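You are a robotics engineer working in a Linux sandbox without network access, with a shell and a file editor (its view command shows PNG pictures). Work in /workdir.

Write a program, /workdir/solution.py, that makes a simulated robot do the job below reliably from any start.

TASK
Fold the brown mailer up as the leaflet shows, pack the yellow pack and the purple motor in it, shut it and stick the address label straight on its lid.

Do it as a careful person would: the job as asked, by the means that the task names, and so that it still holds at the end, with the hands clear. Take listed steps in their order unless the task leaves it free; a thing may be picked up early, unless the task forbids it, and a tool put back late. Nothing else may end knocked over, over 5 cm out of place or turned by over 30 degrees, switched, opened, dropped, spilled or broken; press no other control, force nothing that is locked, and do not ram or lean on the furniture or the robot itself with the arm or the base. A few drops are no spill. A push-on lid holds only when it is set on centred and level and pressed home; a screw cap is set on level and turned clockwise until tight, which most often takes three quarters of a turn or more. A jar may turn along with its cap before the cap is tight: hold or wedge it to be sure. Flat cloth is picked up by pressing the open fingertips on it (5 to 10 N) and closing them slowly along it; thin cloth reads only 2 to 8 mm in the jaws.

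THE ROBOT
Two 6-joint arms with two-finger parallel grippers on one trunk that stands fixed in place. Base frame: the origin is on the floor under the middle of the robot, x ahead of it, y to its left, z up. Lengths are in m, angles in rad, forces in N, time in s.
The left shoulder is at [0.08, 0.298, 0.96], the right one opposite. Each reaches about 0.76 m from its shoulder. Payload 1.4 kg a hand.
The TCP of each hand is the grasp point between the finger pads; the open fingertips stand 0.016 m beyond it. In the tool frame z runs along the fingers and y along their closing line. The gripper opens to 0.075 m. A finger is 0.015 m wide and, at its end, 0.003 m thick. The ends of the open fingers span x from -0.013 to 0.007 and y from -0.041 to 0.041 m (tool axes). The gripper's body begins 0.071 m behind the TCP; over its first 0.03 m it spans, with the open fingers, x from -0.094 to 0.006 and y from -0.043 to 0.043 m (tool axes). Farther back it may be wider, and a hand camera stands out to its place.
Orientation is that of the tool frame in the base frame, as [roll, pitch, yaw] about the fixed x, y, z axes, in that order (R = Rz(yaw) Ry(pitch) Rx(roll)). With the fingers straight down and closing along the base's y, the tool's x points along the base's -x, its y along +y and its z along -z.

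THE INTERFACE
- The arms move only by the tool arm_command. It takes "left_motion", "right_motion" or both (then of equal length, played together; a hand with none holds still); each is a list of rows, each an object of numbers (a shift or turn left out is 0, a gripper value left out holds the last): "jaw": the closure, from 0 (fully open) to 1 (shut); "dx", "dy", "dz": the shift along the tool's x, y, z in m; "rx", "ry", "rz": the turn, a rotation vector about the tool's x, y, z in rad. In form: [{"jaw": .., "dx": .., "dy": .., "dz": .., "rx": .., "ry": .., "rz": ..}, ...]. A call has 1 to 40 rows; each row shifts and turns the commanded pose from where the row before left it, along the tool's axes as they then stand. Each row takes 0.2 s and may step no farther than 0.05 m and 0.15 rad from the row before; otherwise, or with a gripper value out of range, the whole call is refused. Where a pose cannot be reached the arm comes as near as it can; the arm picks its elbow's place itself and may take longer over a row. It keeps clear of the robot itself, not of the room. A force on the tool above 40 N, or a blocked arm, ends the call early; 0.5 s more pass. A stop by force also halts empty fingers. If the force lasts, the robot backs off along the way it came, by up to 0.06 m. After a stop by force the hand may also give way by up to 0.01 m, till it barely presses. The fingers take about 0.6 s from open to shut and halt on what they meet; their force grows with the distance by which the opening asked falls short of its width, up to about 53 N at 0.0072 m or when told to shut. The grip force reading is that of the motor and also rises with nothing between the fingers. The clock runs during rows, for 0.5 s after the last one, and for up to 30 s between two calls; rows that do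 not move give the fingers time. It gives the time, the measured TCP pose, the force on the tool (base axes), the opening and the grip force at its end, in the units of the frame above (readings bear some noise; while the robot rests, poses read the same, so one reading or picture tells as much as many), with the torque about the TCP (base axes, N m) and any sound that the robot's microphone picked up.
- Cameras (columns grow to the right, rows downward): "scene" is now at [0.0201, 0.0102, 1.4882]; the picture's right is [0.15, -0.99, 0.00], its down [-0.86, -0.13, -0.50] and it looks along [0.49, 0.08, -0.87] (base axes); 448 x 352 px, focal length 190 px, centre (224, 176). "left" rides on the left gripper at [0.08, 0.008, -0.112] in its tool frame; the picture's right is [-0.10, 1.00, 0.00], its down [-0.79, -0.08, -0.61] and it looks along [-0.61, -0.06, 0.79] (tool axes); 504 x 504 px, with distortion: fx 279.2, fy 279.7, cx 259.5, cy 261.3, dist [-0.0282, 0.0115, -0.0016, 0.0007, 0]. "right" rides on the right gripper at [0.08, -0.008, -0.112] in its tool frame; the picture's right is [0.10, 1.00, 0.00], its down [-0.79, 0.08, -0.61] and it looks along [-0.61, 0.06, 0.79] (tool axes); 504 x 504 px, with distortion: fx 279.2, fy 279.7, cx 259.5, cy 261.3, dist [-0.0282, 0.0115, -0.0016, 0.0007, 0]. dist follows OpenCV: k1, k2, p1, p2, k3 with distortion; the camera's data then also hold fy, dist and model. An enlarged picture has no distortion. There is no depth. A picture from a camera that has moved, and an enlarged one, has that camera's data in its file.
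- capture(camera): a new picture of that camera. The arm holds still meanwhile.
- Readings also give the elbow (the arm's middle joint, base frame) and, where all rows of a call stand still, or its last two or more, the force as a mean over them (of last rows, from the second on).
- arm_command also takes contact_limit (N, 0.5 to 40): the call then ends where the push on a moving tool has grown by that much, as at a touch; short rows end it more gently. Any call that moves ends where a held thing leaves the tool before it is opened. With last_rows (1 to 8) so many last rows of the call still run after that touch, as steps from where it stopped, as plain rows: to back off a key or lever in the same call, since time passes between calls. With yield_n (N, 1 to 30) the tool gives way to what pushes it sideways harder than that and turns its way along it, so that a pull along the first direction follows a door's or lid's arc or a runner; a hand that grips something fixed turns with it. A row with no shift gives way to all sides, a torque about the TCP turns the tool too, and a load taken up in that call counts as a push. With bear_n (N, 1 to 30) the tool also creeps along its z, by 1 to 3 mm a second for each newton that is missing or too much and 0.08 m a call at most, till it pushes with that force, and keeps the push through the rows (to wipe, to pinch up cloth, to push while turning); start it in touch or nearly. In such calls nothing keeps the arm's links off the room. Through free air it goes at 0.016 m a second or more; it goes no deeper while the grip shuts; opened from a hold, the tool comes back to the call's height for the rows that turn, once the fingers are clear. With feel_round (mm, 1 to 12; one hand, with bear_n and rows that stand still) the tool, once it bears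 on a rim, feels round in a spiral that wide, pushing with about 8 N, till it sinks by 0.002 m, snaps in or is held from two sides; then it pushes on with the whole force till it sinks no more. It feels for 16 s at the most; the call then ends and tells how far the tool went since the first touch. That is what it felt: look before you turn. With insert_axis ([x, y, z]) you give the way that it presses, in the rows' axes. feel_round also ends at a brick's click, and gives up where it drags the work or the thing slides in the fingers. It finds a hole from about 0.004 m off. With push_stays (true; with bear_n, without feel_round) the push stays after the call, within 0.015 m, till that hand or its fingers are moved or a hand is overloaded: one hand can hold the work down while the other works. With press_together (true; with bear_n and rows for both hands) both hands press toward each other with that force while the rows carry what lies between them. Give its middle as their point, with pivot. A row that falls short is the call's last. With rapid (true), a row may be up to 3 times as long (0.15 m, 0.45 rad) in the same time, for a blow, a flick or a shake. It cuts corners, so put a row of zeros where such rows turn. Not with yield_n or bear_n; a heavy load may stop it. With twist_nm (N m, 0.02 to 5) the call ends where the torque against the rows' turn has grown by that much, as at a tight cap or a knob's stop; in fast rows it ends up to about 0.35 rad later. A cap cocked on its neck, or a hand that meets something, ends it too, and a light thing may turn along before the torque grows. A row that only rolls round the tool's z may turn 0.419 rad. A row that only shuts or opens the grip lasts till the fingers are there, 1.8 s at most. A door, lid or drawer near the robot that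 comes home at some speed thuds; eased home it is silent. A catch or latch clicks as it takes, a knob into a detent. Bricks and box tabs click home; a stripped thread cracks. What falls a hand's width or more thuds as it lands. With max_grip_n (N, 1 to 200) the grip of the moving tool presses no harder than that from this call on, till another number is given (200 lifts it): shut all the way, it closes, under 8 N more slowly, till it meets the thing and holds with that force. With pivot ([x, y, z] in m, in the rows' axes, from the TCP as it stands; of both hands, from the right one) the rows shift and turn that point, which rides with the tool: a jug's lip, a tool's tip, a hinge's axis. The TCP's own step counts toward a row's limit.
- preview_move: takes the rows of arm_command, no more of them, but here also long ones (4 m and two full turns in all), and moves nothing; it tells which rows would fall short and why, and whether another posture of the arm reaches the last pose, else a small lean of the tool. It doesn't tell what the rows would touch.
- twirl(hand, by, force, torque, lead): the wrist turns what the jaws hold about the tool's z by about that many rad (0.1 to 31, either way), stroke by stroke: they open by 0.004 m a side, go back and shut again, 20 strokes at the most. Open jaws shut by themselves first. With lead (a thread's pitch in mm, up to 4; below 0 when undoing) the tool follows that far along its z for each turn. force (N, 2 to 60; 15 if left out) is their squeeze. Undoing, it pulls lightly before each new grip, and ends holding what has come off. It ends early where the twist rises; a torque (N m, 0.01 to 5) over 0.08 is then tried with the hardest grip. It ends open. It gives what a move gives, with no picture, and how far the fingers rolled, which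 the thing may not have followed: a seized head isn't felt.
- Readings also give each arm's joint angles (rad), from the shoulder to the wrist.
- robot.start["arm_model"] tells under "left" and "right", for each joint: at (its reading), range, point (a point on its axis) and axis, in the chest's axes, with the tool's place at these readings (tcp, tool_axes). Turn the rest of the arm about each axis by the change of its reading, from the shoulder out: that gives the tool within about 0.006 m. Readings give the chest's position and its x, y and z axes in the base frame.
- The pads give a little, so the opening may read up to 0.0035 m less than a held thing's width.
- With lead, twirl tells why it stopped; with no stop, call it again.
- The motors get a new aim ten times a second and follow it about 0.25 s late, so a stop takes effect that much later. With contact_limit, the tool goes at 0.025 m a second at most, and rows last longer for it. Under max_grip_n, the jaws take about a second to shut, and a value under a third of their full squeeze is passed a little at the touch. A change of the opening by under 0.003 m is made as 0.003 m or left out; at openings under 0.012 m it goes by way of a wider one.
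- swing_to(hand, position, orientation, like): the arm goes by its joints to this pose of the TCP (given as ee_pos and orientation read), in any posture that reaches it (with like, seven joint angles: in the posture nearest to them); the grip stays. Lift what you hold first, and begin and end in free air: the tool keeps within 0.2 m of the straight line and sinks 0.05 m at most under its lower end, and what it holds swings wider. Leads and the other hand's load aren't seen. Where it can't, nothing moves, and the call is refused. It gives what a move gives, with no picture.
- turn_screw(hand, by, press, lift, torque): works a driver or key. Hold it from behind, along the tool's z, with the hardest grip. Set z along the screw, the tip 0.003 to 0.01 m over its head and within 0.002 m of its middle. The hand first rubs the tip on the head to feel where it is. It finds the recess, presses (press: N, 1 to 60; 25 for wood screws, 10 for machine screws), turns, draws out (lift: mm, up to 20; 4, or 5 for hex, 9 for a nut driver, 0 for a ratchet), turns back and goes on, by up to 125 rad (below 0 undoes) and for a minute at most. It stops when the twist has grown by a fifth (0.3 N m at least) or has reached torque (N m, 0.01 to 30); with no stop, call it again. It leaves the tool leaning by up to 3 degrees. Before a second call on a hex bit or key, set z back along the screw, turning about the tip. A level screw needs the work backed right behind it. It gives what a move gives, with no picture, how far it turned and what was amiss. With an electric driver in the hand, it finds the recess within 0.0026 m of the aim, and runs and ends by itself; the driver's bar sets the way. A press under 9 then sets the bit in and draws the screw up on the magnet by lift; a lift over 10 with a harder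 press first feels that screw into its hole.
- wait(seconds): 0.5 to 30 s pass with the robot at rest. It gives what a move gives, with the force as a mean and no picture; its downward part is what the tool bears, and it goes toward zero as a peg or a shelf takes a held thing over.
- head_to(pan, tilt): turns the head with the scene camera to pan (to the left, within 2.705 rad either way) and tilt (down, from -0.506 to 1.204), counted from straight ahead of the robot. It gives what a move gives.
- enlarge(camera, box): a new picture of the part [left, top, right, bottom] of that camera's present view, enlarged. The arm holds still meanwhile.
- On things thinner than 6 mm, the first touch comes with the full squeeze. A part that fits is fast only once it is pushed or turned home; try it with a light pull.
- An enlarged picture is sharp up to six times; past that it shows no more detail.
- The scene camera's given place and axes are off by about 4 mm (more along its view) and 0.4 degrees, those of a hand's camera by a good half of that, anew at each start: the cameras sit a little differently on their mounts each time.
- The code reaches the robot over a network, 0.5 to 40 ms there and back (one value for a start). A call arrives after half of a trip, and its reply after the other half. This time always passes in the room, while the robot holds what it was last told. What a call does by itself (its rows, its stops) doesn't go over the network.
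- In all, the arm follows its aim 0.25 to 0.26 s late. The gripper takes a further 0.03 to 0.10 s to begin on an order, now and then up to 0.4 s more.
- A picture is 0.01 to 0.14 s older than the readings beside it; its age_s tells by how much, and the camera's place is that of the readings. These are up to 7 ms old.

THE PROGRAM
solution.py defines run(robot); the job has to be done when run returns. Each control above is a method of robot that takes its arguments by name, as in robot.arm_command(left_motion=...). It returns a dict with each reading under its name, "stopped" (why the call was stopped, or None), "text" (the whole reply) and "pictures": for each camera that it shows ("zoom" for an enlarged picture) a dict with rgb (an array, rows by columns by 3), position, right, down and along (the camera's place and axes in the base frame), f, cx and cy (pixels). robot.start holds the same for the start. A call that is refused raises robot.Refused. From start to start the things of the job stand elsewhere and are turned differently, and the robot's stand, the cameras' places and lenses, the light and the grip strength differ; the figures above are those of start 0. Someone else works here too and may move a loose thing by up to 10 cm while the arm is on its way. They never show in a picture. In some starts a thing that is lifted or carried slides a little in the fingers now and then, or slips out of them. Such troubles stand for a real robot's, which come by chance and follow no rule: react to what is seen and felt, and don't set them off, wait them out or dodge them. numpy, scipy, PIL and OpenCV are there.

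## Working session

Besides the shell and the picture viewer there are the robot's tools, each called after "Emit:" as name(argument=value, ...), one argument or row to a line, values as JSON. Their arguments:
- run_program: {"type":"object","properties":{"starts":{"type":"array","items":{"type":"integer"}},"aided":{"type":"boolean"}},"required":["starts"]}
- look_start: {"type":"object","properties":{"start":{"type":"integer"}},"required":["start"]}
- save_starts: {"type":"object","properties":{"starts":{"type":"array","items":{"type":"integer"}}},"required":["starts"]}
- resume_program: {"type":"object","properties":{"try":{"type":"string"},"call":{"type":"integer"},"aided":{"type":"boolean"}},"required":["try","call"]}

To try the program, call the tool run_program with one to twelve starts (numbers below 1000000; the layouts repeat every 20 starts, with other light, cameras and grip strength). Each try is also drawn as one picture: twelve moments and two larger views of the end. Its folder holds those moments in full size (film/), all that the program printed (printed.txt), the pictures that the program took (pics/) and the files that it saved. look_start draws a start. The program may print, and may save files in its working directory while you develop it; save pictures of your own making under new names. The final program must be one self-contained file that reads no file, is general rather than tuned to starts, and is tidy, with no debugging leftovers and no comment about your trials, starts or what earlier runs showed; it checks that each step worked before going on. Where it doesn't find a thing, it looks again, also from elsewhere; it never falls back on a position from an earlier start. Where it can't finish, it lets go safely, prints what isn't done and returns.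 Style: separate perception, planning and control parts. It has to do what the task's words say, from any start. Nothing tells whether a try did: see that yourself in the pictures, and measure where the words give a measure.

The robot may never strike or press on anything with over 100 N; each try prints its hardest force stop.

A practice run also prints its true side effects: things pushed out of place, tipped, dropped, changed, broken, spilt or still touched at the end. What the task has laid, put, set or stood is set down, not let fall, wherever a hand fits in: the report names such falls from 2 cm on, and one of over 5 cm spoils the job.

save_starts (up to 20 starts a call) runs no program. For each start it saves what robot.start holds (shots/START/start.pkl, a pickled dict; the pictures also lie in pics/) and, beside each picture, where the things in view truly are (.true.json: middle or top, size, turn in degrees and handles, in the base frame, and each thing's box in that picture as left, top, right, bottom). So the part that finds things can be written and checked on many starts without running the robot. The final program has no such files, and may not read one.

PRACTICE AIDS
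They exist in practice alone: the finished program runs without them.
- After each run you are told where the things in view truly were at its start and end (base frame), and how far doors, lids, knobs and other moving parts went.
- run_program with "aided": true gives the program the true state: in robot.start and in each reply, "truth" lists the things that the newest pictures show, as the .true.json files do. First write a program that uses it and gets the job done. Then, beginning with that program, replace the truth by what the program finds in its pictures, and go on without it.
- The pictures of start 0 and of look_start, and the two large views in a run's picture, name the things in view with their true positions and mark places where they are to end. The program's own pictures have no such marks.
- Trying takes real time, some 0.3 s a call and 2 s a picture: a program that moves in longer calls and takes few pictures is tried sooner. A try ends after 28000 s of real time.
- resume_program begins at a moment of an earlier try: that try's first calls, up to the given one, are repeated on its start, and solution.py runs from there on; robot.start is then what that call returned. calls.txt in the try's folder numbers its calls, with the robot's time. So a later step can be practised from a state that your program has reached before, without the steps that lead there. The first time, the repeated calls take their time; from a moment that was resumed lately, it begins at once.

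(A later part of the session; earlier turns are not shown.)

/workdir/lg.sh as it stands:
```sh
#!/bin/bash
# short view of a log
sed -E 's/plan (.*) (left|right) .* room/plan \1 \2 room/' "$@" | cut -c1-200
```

```bash
cd /workdir; for n in 1 13; do echo == $n; cut -c1-210 runs/073_start$n/log.txt; done
```

```text
== 1
cal left True [-0.1 -0.4  0.1  2.4 -0.3 -0.6] [ 2. -1.  6.] [-2.  0.  2.]
  look p31 518 -61 -89.9  | pack 568 148 55 (-0 -1 -4) motor 607 312 2 (3 -1 0) feeder 500 -375 -91 (-0 0 -1)
cal right True [ 0.2 -0.4  0.   2.3  0.4  1.3] [ 1. -1.  6.] [ 3. -0.  1.]
  look p59 518 -61 -90.0  | pack 568 148 55 (-0 -1 -4) motor 607 312 7 (3 -1 5) feeder 500 -376 -93 (-1 -0 -3)
STEP begin try 0 call 60 t=88
  plan raise the front wall left scoop_u=-0.065 scoop_flip=0.244 u=-0.062 flip=0.755 slant=48 skew=-45 hold_u=0.0424 hold_v=0.0977 hold_heading=165 hold_tilt=41.8 room 12 cost 11 7s 
     2 c63 l o24 e[-2, 0, -2] F[0, -1, 3] r o60 e[-1, -4, -2] F[-1, 0, 18] | 517 -60 -90.0
     4 c64 l o24 e[2, 0, -1] F[-3, -3, 6] r o60 e[-2, -2, -3] F[1, 0, 15] | 517 -60 -90.0
     10 c65 l o24 e[29, -4, 3] F[-1, 2, 1] r o60 e[-2, -2, -3] F[1, 0, 17] | 516 -59 -90.0
  TROUBLE Trouble the edge slipped off the finger
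  look p74 478 -62 -89.6 tip=24(!4) back=44 feL=8 outerL=12 topL=-4 innerL=-7 outerR=16(!0) ERR [-40.  -3.   0.] | pack 568 148 55 (-0 -1 -4) motor 607 312 2 (3 -1 0) feeder 501 -376 -91 (0 0 -1)
STEP begin try 1 call 75 t=120
  plan raise the front wall right scoop_u=0.0425 scoop_flip=-0.528 u=0.0288 flip=-0.0538 slant=48 skew=23.3 hold_u=-0.00487 hold_v=0.108 hold_heading=13.3 hold_tilt=44 room 6 cost 13 7s 
  bare 0.013 p77
     2 c78 r o24 e[-2, 1, -4] F[0, 0, 0] l o60 e[-5, 2, -5] F[-2, 0, 17] | 516 -59 -90.0
     4 c79 r o23 e[-4, -2, -7] F[-6, -1, 3] l o60 e[-5, 0, -4] F[3, -1, 16] | 516 -59 -90.0
     10 c80 r o24 e[15, 4, -4] F[-3, -2, -1] l o60 e[-6, 0, -4] F[1, -2, 15] | 517 -59 -90.0 tip=36 front=6 back=35
  TROUBLE Trouble the edge slipped off the finger
  look p90 473 -62 -89.9 tip=29(!8) back=58 feL=8 outerL=12 innerL=-6 feR=5 outerR=16(!1) ERR [-45.  -2.   0.] | pack 567 147 58 (-1 -2 -2) motor 607 312 2 (3 -1 0) feeder 501 -376 -91 (-0 0 -1)
STEP begin try 2 call 91 t=158
  plan raise the front wall left scoop_u=-0.07 scoop_flip=0.778 u=-0.0355 flip=0.476 slant=48 skew=-34.5 hold_u=0.0146 hold_v=0.1 hold_heading=181 hold_tilt=44.6 room 1 cost 25 5s 
  bare 0.009 p93
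     2 c94 l o23 e[-3, 1, -4] F[-2, 1, 1] r o60 e[0, -3, -2] F[-6, -1, 17] | 516 -59 -90.0 tip=8 back=8
     4 c95 l o23 e[2, 1, -7] F[-4, -1, 0] r o60 e[-1, -1, -2] F[-2, -1, 17] | 516 -59 -90.0 tip=8 back=8
     10 c96 l o23 e[26, -6, -2] F[-2, 0, -2] r o60 e[-2, 0, -3] F[-1, -1, 16] | 516 -59 -90.0 tip=8 back=8
  TROUBLE Trouble the edge slipped off the finger
  look p106 465 -61 -89.9 tip=33(!8) front=-4(!1) back=51 feL=10 outerL=13 topL=-5 innerL=-6 feR=6 outerR=18(!1) ERR [-52.  -1.   0.] | pack 566 147 58 (-2 -2 -2) motor 607 312 2 (3 -1 0) feeder 501 -376 -93 (-
STEP begin try 3 call 107 t=191
STOP ('begin', ()) t=191 cpu=42
== 13
cal left True [ 0.3 -0.1  0.3  2.4  3.2  0.4] [-1.  5.  4.] [-3.  1.  1.]
  look p31 465 144 -90.1  | pack 620 445 162 (-1 -0 1) motor 525 325 -25 (2 -0 -3) feeder 447 -169 -90 (-1 1 0)
cal right True [ 0.2 -0.2  0.1 -1.   2.  -2.4] [-3.  3.  3.] [ 2. -3. -3.]
  look p59 465 144 -90.1  | pack 621 445 159 (-0 -0 -3) motor 525 325 -25 (2 -0 -3) feeder 447 -170 -90 (0 1 0)
STEP begin try 0 call 60 t=85
  plan raise the front wall right scoop_u=0.07 scoop_flip=-0.853 u=0.0573 flip=-0.898 slant=40.3 skew=45 hold_u=-0.0274 hold_v=0.0986 hold_heading=183 hold_tilt=-15.1 room 16 cost 10 7s 
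     2 c63 r o24 e[-1, 0, -2] F[1, 0, 3] l o60 e[-1, 3, -3] F[-1, 0, 16] | 466 140 -90.0
     4 c64 r o24 e[2, 1, -1] F[-6, 0, 5] l o60 e[-1, 3, -3] F[-1, 0, 16] | 466 140 -90.0
     10 c65 r o24 e[28, -1, 0] F[-1, 0, 0] l o60 e[-2, 2, -4] F[0, 0, 17] | 466 140 -90.0 tip=5 back=4
  TROUBLE Trouble the edge slipped off the finger
   TEXT 67 arm_command ['right hand out of reach, approached as far as the arm can: row 3 (row 3: the arm would meet the other arm; short by 0.006 m and 0.0 rad)']
  look p75 423 142 -90.6 tip=27(!5) back=41(!5) outerL=17(!0) feR=7 outerR=18 ERR [-42.  -2.  -0.] | pack 620 445 162 (-1 -0 1) motor 526 325 -25 (2 0 -3) feeder 447 -169 -91 (-0 1 -1)
STEP begin try 1 call 76 t=118
  plan raise the front wall right scoop_u=0.07 scoop_flip=-0.641 u=0.0562 flip=-0.715 slant=48 skew=32 hold_u=-0.0379 hold_v=0.101 hold_heading=5.98 hold_tilt=29.7 room 0 cost 47 8s 
  bare 0.014 p78
     2 c79 r o24 e[0, 0, -3] F[0, -2, 0] l o60 e[-3, 6, -3] F[0, 1, 15] | 466 140 -90.0 tip=5 back=5
     4 c80 r o24 e[-1, -1, -7] F[-7, -2, 1] l o60 e[-4, 5, -3] F[0, 0, 16] | 466 140 -90.0 tip=5 back=5
     10 c81 r o24 e[21, 1, 0] F[-3, -2, -1] l o60 e[-4, 5, -3] F[1, 0, 18] | 467 140 -90.0 tip=37 front=5 back=37
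  TROUBLE Trouble the edge slipped off the finger
   TEXT 83 arm_command ['right hand out of reach, approached as far as the arm can: row 2 (row 2: the arm would meet the other arm; short by 0.012 m and 0.0 rad)']
   TEXT 84 arm_command ['right hand out of reach, approached as far as the arm can: row 1 (row 1: the arm would meet the other arm; short by 0.011 m and 0.0 rad)']
  look p91 408 141 -90.9 tip=35(!8) back=55(!8) outerL=18(!1) feR=9 outerR=19 ERR [-56.  -3.  -1.] | pack 620 445 162 (-1 -0 1) motor 525 325 -25 (2 -0 -4) feeder 447 -169 -91 (-0 1 -1)
STEP begin try 2 call 92 t=154
  plan raise the front wall left scoop_u=-0.0319 scoop_flip=0.286 u=-0.0333 flip=0.798 slant=43.4 skew=7.57 hold_u=0.0544 hold_v=0.108 hold_heading=180 hold_tilt=45 room -11 cost 122 6s 
  plan turn the blank right edge=6.27 pivot_u=-0.0721 pivot_v=0.0268 swing=0.688 follow=0.48 heading=176 tilt=35 roll=-3.48 hold_heading=97.3 hold_tilt=33.3 room 15 cost 28 7s 
  bare 0.010 p94
     1 c95 r o0 e[3, 0, 6] F[2, 2, 1] l o0 e[1, 1, 1] F[0, 0, 0] | 466 140 -90.0 tip=8 back=8
     2 c96 r o0 e[-6, -7, -2] F[0, 0, 1] l o0 e[0, 3, -14] F[3, -1, -1] | 465 140 -90.0 back=8
     10 c97 r o0 e[3, -1, 3] F[0, 0, 0] l o0 e[-1, 1, -1] F[-2, 1, 1] | 466 140 -90.0 tip=8 back=8
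     11 c98 r o0 e[3, -2, 2] F[0, 1, 0] l o0 e[-2, 1, -3] F[0, 0, -1] | 466 140 -90.0 tip=8 back=8
  look p100 411 141 -90.6 tip=35(!8) front=-3(!0) back=53(!8) outerL=18(!1) feR=10 outerR=20 ERR [-54.  -3.  -1.] | pack 620 445 162 (-1 -0 1) motor 526 325 -25 (2 0 -4) feeder 447 -169 -91 (-0 2 -1)
STEP begin try 3 call 101 t=184
STOP ('begin', ()) t=184 cpu=52
```

```bash
cd /workdir && cat > st.sh <<'E'
#!/bin/bash
# st.sh RUN PATTERN starts... : the log's steps that match
r=$1; p=$2; shift; shift
for n in "$@"; do echo "== $n"; awk -v p="STEP $p" '/^STEP/{on=($0 ~ "^"p)} on' runs/${r}_start$n/log.txt | sed -E 's/ \| pack .*//; s/([a-z_]+)=(-?[0-9]+\.[0-9]{3})[0-9]+/\1=\2/g; s/^ +/ /; s/, /,/g' | cut -c1-${W:-190}; done
E
chmod +x st.sh; ./st.sh 073 begin 0 3 4 5 6 7 8 9 10 11 | grep -E '^==|plan|^ (2|4|10) c|TROUB|look' | sed -E 's/plan raise the front wall //; s/ u=.*hold_u/ hold_u/'
```

```text
== 0
 right scoop_u=0.035 scoop_flip=-0.625 hold_u=0.028 hold_v=0.106 hold_heading=-14.5 hold_tilt=43.1 room 11 cost 13 8s 
 2 c91 r o24 e[-2,-1,-2] F[0,1,1] l o60 e[0,2,-2] F[-1,0,18] | 441 88 -72.0
 4 c92 r o24 e[1,0,-3] F[-6,-4,4] l o60 e[-2,0,-3] F[2,0,16] | 441 88 -72.0
 TROUBLE Trouble a pose is out of reach
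 look p102 435 94 -70.1 feR=4 
 right scoop_u=0.027 scoop_flip=-0.691 hold_u=0.022 hold_v=0.086 hold_heading=162 hold_tilt=-22.2 room 10 cost 16 6s 
 TROUBLE Trouble stopped in row 8 (left hand): the force on the tool passed its limit at 43 N (the readings are from after the stop); the commanded pose is now the measured one
 look p116 435 93 -70.3 feR=4 
 left scoop_u=-0.044 scoop_flip=0.957 hold_u=0.059 hold_v=0.095 hold_heading=162 hold_tilt=44.2 room 9 cost 14 7s 
 2 c120 l o24 e[-1,1,-5] F[-1,0,10] r o60 e[0,-3,-1] F[0,1,16] | 436 94 -71.0
 4 c121 l o23 e[-8,2,-5] F[-10,-4,15] r o60 e[-1,-2,-2] F[1,0,16] | 436 94 -71.0
 10 c122 l o24 e[-9,2,-19] F[-7,-2,1] r o60 e[-1,-2,-2] F[2,1,16] | 436 96 -71.0 tip=26 front=8 back=26
 look p134 444 96 -70.2 front=48 back=40 
== 3
 left scoop_u=-0.062 scoop_flip=0.674 hold_u=0.002 hold_v=0.097 hold_heading=185 hold_tilt=44.6 room 16 cost 4 7s 
 2 c63 l o24 e[-1,-1,-1] F[-1,0,1] r o60 e[-1,-2,-1] F[2,-1,17] | 466 -10 -90.0
 4 c64 l o25 e[2,0,-1] F[-7,2,5] r o60 e[-2,-1,-2] F[2,1,17] | 466 -10 -90.0
 10 c65 l o24 e[23,-7,-2] F[-2,1,0] r o60 e[-3,0,-2] F[1,-2,17] | 466 -10 -90.0 back=4
 TROUBLE Trouble the edge slipped off the finger
 look p76 433 -0 -89.7 tip=26(!4) front=-9(!1) back=35 outerL=10 outerR=6(!0) topR=-4 ERR [-32.   2.   0.]
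 right scoop_u=0.050 scoop_flip=-0.824 hold_u=0.007 hold_v=0.081 hold_heading=168 hold_tilt=-31.8 room 6 cost 16 8s 
 2 c80 r o24 e[-2,0,-3] F[0,0,2] l o60 e[-1,1,-2] F[-2,0,17] | 466 -10 -90.0 back=4
 4 c81 r o23 e[5,2,-4] F[-6,-1,4] l o60 e[-3,-1,-2] F[2,0,16] | 466 -10 -90.0
 10 c82 r o24 e[12,1,-5] F[-3,-1,0] l o60 e[-2,0,-1] F[4,0,16] | 467 -10 -90.0 tip=37 front=8 back=37 outerL=5 outerR=4
 look p93 457 -2 -89.6 tip=-1(!11) front=34(!1) feL=5 outerL=12 feR=7(!0) outerR=17(!1) ERR [-9. -0.  0.]
 left scoop_u=-0.07 scoop_flip=0.238 hold_u=0.008 hold_v=0.099 hold_heading=183 hold_tilt=43.4 room 10 cost 7 5s 
 2 c97 l o24 e[0,-3,-1] F[0,0,5] r o60 e[0,-1,-2] F[3,0,17] | 465 -10 -90.0
 4 c98 l o24 e[10,-2,-1] F[-5,2,4] r o60 e[-1,0,-1] F[2,-1,16] | 465 -10 -90.0
 10 c99 l o24 e[8,0,-4] F[-5,2,2] r o60 e[0,0,-1] F[3,0,16] | 466 -10 -90.0 tip=33 front=5 back=33
 look p110 466 -2 -89.8 front=47 back=36 
== 4
 left scoop_u=0.035 scoop_flip=0.311 hold_u=0.055 hold_v=0.108 hold_heading=173 hold_tilt=44.5 room 0 cost 48 6s 
 2 c91 l o24 e[-1,-1,-2] F[-1,0,-1] r o60 e[-2,-3,-1] F[-4,-2,18] | 410 193 -90.0
 4 c92 l o24 e[3,-2,-4] F[-4,-1,3] r o60 e[-5,0,-1] F[-1,-1,16] | 410 193 -90.0
 10 c93 l o24 e[-1,-2,-2] F[-5,0,0] r o60 e[-5,0,-1] F[1,-1,15] | 410 192 -91.0 tip=32 front=7 back=29
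 TROUBLE Trouble a pose is out of reach
 TROUBLE Trouble a pose is out of reach
 look p110 365 173 -92.8 tip=25(!6) front=4(!0) back=39(!6) tuck=-6 feL=45(!-0) beL=15(!0) outerL=18(!0) topL=-14(!-0) innerL=-12(!-0) wingL=56(!0) feR=6 beR=5 outerR=17 innerR=6 wingR=20 ER
 right scoop_u=0.07 scoop_flip=-0.591 hold_u=-0.014 hold_v=0.108 hold_heading=7.36 hold_tilt=44 room 0 cost 99 6s 
 TROUBLE Trouble a pose is out of reach
 look p122 368 173 -92.8 tip=24(!6) front=4(!0) back=37(!6) tuck=-6 feL=45(!-0) beL=14(!0) outerL=17(!0) topL=-12(!-0) innerL=-11(!-0) wingL=55(!0) feR=6 beR=5 outerR=17 innerR=5 wingR=19 ER
 left scoop_u=0.034 scoop_flip=0.202 hold_u=0.042 hold_v=0.097 hold_heading=184 hold_tilt=45.3 room 0 cost 96 7s 
 plan turn the blank right edge=6.91 pivot_u=-0.065 pivot_v=0.008 swing=0.229 follow=0.405 heading=157 tilt=28.9 roll=18.3 hold_heading=-3.7 hold_tilt=18.2 room 8 cost 42 10s 
 2 c127 r o0 e[-9,-12,-12] F[-1,-4,1] l o0 e[12,-1,-17] F[-1,-1,1] | 409 184 -93.0 back=6
 10 c128 r o0 e[-1,-2,-4] F[0,0,-1] l o0 e[-2,-1,-2] F[-1,1,-1] | 409 184 -93.0 tip=5 back=6
 look p131 370 173 -92.8 tip=23(!5) front=4(!0) back=36(!6) tuck=-6 feL=45(!-0) beL=15(!0) outerL=16(!0) topL=-12(!-0) innerL=-11(!-0) wingL=54(!0) feR=5 beR=5 outerR=17 innerR=6 wingR=19 ER
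== 5
 left scoop_u=-0.023 scoop_flip=-0.086 hold_u=0.040 hold_v=0.107 hold_heading=173 hold_tilt=27.7 room 1 cost 29 7s 
 2 c63 l o24 e[-1,1,-1] F[-1,0,2] r o60 e[-3,-3,-4] F[0,2,18] | 478 4 -107.0
 4 c64 l o24 e[2,4,-1] F[-4,3,6] r o60 e[-5,0,-4] F[-2,0,14] | 479 5 -107.0
 10 c65 l o24 e[-2,5,-3] F[-5,3,1] r o60 e[-5,0,-3] F[2,0,14] | 480 5 -107.0 tip=31 front=7 back=29
 look p76 493 4 -106.1 front=47 back=38 feL=4 
== 6
 left scoop_u=-0.029 scoop_flip=0.21 hold_u=0.049 hold_v=0.108 hold_heading=164 hold_tilt=43.8 room 11 cost 9 7s 
 2 c63 l o24 e[-1,-1,-1] F[1,-2,2] r o60 e[-4,-3,-3] F[-2,1,17] | 515 9 -90.0
 4 c64 l o24 e[1,-2,-1] F[-8,1,7] r o60 e[-4,-3,-3] F[-2,-1,16] | 515 9 -90.0
 10 c65 l o24 e[27,-4,2] F[0,1,0] r o60 e[-4,-3,-3] F[-1,-1,17] | 514 10 -90.0
 TROUBLE Trouble the edge slipped off the finger
 look p73 506 10 -90.3 
 left scoop_u=-0.032 scoop_flip=0.235 hold_u=0.039 hold_v=0.105 hold_heading=166 hold_tilt=44.8 room 12 cost 9 7s 
 2 c77 l o24 e[1,-2,0] F[0,1,2] r o60 e[-2,-5,-2] F[-2,0,15] | 515 10 -90.0
 4 c78 l o24 e[1,-2,-1] F[-6,1,2] r o60 e[-2,-2,-2] F[0,0,17] | 515 10 -90.0
 10 c79 l o24 e[1,-2,-1] F[-4,0,1] r o60 e[-2,-2,-2] F[-1,0,17] | 515 10 -90.0 tip=33 front=7 back=32
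 look p90 510 9 -90.7 front=46 back=40 feL=4 
== 7
 left scoop_u=-0.043 scoop_flip=0.006 hold_u=0.055 hold_v=0.092 hold_heading=165 hold_tilt=44.8 room 8 cost 19 8s 
 2 c63 l o24 e[-2,-1,-1] F[0,-1,3] r o60 e[-1,-3,0] F[-1,-1,16] | 518 70 -90.0
 4 c64 l o24 e[2,-1,-1] F[-7,0,5] r o60 e[-2,-1,0] F[-1,-2,16] | 519 70 -90.0
 10 c65 l o24 e[1,-1,-2] F[-4,0,2] r o60 e[-2,-1,0] F[1,1,16] | 518 71 -90.0 tip=33 front=7 back=32
 look p76 529 65 -90.8 front=47 back=39 
== 8
 left scoop_u=-0.060 scoop_flip=0.385 hold_u=-0.016 hold_v=0.107 hold_heading=173 hold_tilt=44.7 room 16 cost 4 6s 
 2 c63 l o24 e[-1,1,0] F[0,0,3] r o60 e[-4,-4,-3] F[-2,0,15] | 464 28 -89.0
 4 c64 l o25 e[0,0,0] F[-6,0,7] r o60 e[-5,-2,-3] F[-2,-1,15] | 464 28 -89.0
 10 c65 l o25 e[-3,1,-4] F[-6,0,2] r o60 e[-5,-1,-3] F[1,0,16] | 465 29 -89.0 tip=30 front=7 back=29
 TROUBLE Trouble stopped in row 7 (left hand): the force on the tool passed its limit at 40 N (the readings are from after the stop); the commanded pose is now the measured one
 look p78 450 25 -91.6 tip=53(!37) front=15(!33) back=73 ERR [-34.   3.   1.]
 left scoop_u=-0.051 scoop_flip=0.908 hold_u=-0.016 hold_v=0.103 hold_heading=9.32 hold_tilt=-33.9 room 16 cost 3 7s 
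 2 c82 l o24 e[-5,0,-2] F[0,0,2] r o60 e[-3,-3,-2] F[-5,-2,17] | 479 25 -92.0 tip=37 front=33 back=36
 4 c83 l o24 e[-1,-1,-2] F[-6,-1,4] r o60 e[-4,-1,-2] F[0,0,17] | 479 25 -92.0 tip=37 front=33 back=36
 10 c84 l o24 e[28,-10,0] F[-1,0,0] r o60 e[-4,-2,-2] F[0,-1,17] | 479 25 -92.0 tip=37 front=33 back=36
 TROUBLE Trouble the edge slipped off the finger
 look p94 484 22 -91.7 tip=37 front=34 back=37 
== 9
 right scoop_u=0.050 scoop_flip=-0.422 hold_u=-0.051 hold_v=0.102 hold_heading=11.2 hold_tilt=40.3 room 0 cost 50 8s 
 2 c91 r o24 e[-1,-1,-4] F[1,0,2] l o60 e[-1,4,3] F[-3,1,18] | 414 135 -89.0
 4 c92 r o24 e[4,0,-4] F[-7,-3,5] l o60 e[-2,3,2] F[-3,2,19] | 414 135 -89.0
 10 c93 r o24 e[-1,-3,-2] F[-5,-1,2] l o60 e[-2,3,2] F[1,0,18] | 415 134 -89.0 tip=31 front=7 back=26 lid=6
 look p104 413 141 -89.3 front=8(!1) feL=7(!0) outerL=5 outerR=6 
 right scoop_u=0.07 scoop_flip=-0.359 hold_u=-0.014 hold_v=0.107 hold_heading=10.4 hold_tilt=44.5 room 0 cost 49 6s 
 2 c108 r o24 e[-1,0,-3] F[0,0,0] l o60 e[-1,1,3] F[-3,0,19] | 414 133 -89.0
 4 c109 r o24 e[5,1,-5] F[-5,-2,4] l o60 e[-3,1,3] F[-1,1,18] | 414 133 -89.0
 10 c110 r o24 e[0,0,-1] F[-7,-4,1] l o60 e[-2,1,3] F[-1,1,18] | 416 133 -89.0 tip=32 front=7 back=27 lid=5
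 TROUBLE Trouble a pose is out of reach
 TROUBLE Trouble a pose is out of reach
 look p126 383 145 -90.7 tip=23(!6) front=-2(!1) back=38(!6) tuck=-10 feL=65(!0) wingL=-4 feR=11 beR=5 outerR=18 topR=-9 wingR=33 ERR [-27.  -2.  -3.]
 right scoop_u=0.07 scoop_flip=-0.693 hold_u=-0.012 hold_v=0.107 hold_heading=7.87 hold_tilt=40.8 room 0 cost 73 7s 
 2 c130 r o24 e[-2,-4,-6] F[-2,-3,0] l o59 e[0,7,2] F[-3,0,17] | 411 140 -87.0 tip=6 back=6
 4 c131 r o24 e[6,-1,-9] F[-6,-1,2] l o60 e[0,5,2] F[-1,0,18] | 411 140 -87.0 tip=6 back=6
 10 c132 r o24 e[14,0,-9] F[-2,0,-1] l o60 e[0,5,2] F[-1,1,20] | 411 139 -87.0 tip=40 front=6 back=37
 TROUBLE Trouble a pose is out of reach
 look p143 371 148 -88.3 tip=32(!11) front=-5(!2) back=48(!11) tuck=-10 feL=65(!0) wingL=-5 feR=10 beR=5 outerR=18 topR=-15 innerR=-5 wingR=32 ERR [-36.  -5.  -2.]
== 10
 left scoop_u=0.030 scoop_flip=-0.702 hold_u=0.030 hold_v=0.102 hold_heading=213 hold_tilt=39.9 room 17 cost 7 5s 
 2 c91 l o24 e[-1,0,-2] F[0,-1,1] r o60 e[-1,-4,-1] F[-1,-1,17] | 503 58 -151.0
 4 c92 l o24 e[1,-2,-6] F[-3,4,2] r o60 e[-2,-2,-1] F[-2,-1,17] | 503 58 -151.0
 10 c93 l o24 e[21,-24,6] F[-2,0,0] r o60 e[-2,-2,-1] F[-1,-1,16] | 503 58 -151.0
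 TROUBLE Trouble the edge slipped off the finger
 look p101 502 65 -151.1 feL=5 
 left scoop_u=0.025 scoop_flip=-0.343 hold_u=0.016 hold_v=0.094 hold_heading=199 hold_tilt=41.3 room 16 cost 8 5s 
 2 c105 l o24 e[-1,1,-2] F[1,-1,1] r o60 e[0,-4,-1] F[-1,0,19] | 503 58 -151.0
 4 c106 l o24 e[1,-2,-6] F[-2,2,2] r o60 e[-2,0,0] F[-2,-1,18] | 503 58 -151.0
 10 c107 l o24 e[22,-22,4] F[-3,1,0] r o60 e[-2,0,0] F[-1,0,17] | 503 59 -151.0
 TROUBLE Trouble the edge slipped off the finger
 look p115 502 65 -151.0 feL=6 feR=4 
 left scoop_u=0.043 scoop_flip=-0.309 hold_u=0.048 hold_v=0.108 hold_heading=205 hold_tilt=33.7 room 15 cost 8 4s 
 2 c119 l o24 e[-1,0,-2] F[1,0,0] r o60 e[-1,-3,0] F[-1,0,18] | 503 59 -151.0
 4 c120 l o24 e[0,-2,-6] F[-4,4,0] r o60 e[-2,-1,-1] F[0,0,17] | 503 59 -151.0
 10 c121 l o24 e[23,-24,5] F[2,0,0] r o60 e[-3,-1,-1] F[0,-1,17] | 503 59 -151.0
 TROUBLE Trouble the edge slipped off the finger
 look p129 502 65 -151.1 feL=5 innerL=-4 
== 11
 right scoop_u=0.043 scoop_flip=-0.752 hold_u=-0.015 hold_v=0.088 hold_heading=1.45 hold_tilt=43.9 room 9 cost 19 7s 
 2 c63 r o24 e[-3,0,-1] F[-1,-1,2] l o60 e[-1,3,-3] F[3,-1,15] | 513 45 -84.0
 4 c64 r o25 e[2,0,-2] F[-6,-1,6] l o60 e[-3,0,-4] F[2,0,15] | 513 45 -84.0
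 10 c65 r o24 e[0,0,-1] F[-6,-2,2] l o60 e[-2,1,-4] F[3,0,16] | 513 45 -84.0 tip=33 front=7 back=33
 look p76 519 39 -83.3 front=48 back=39 
```

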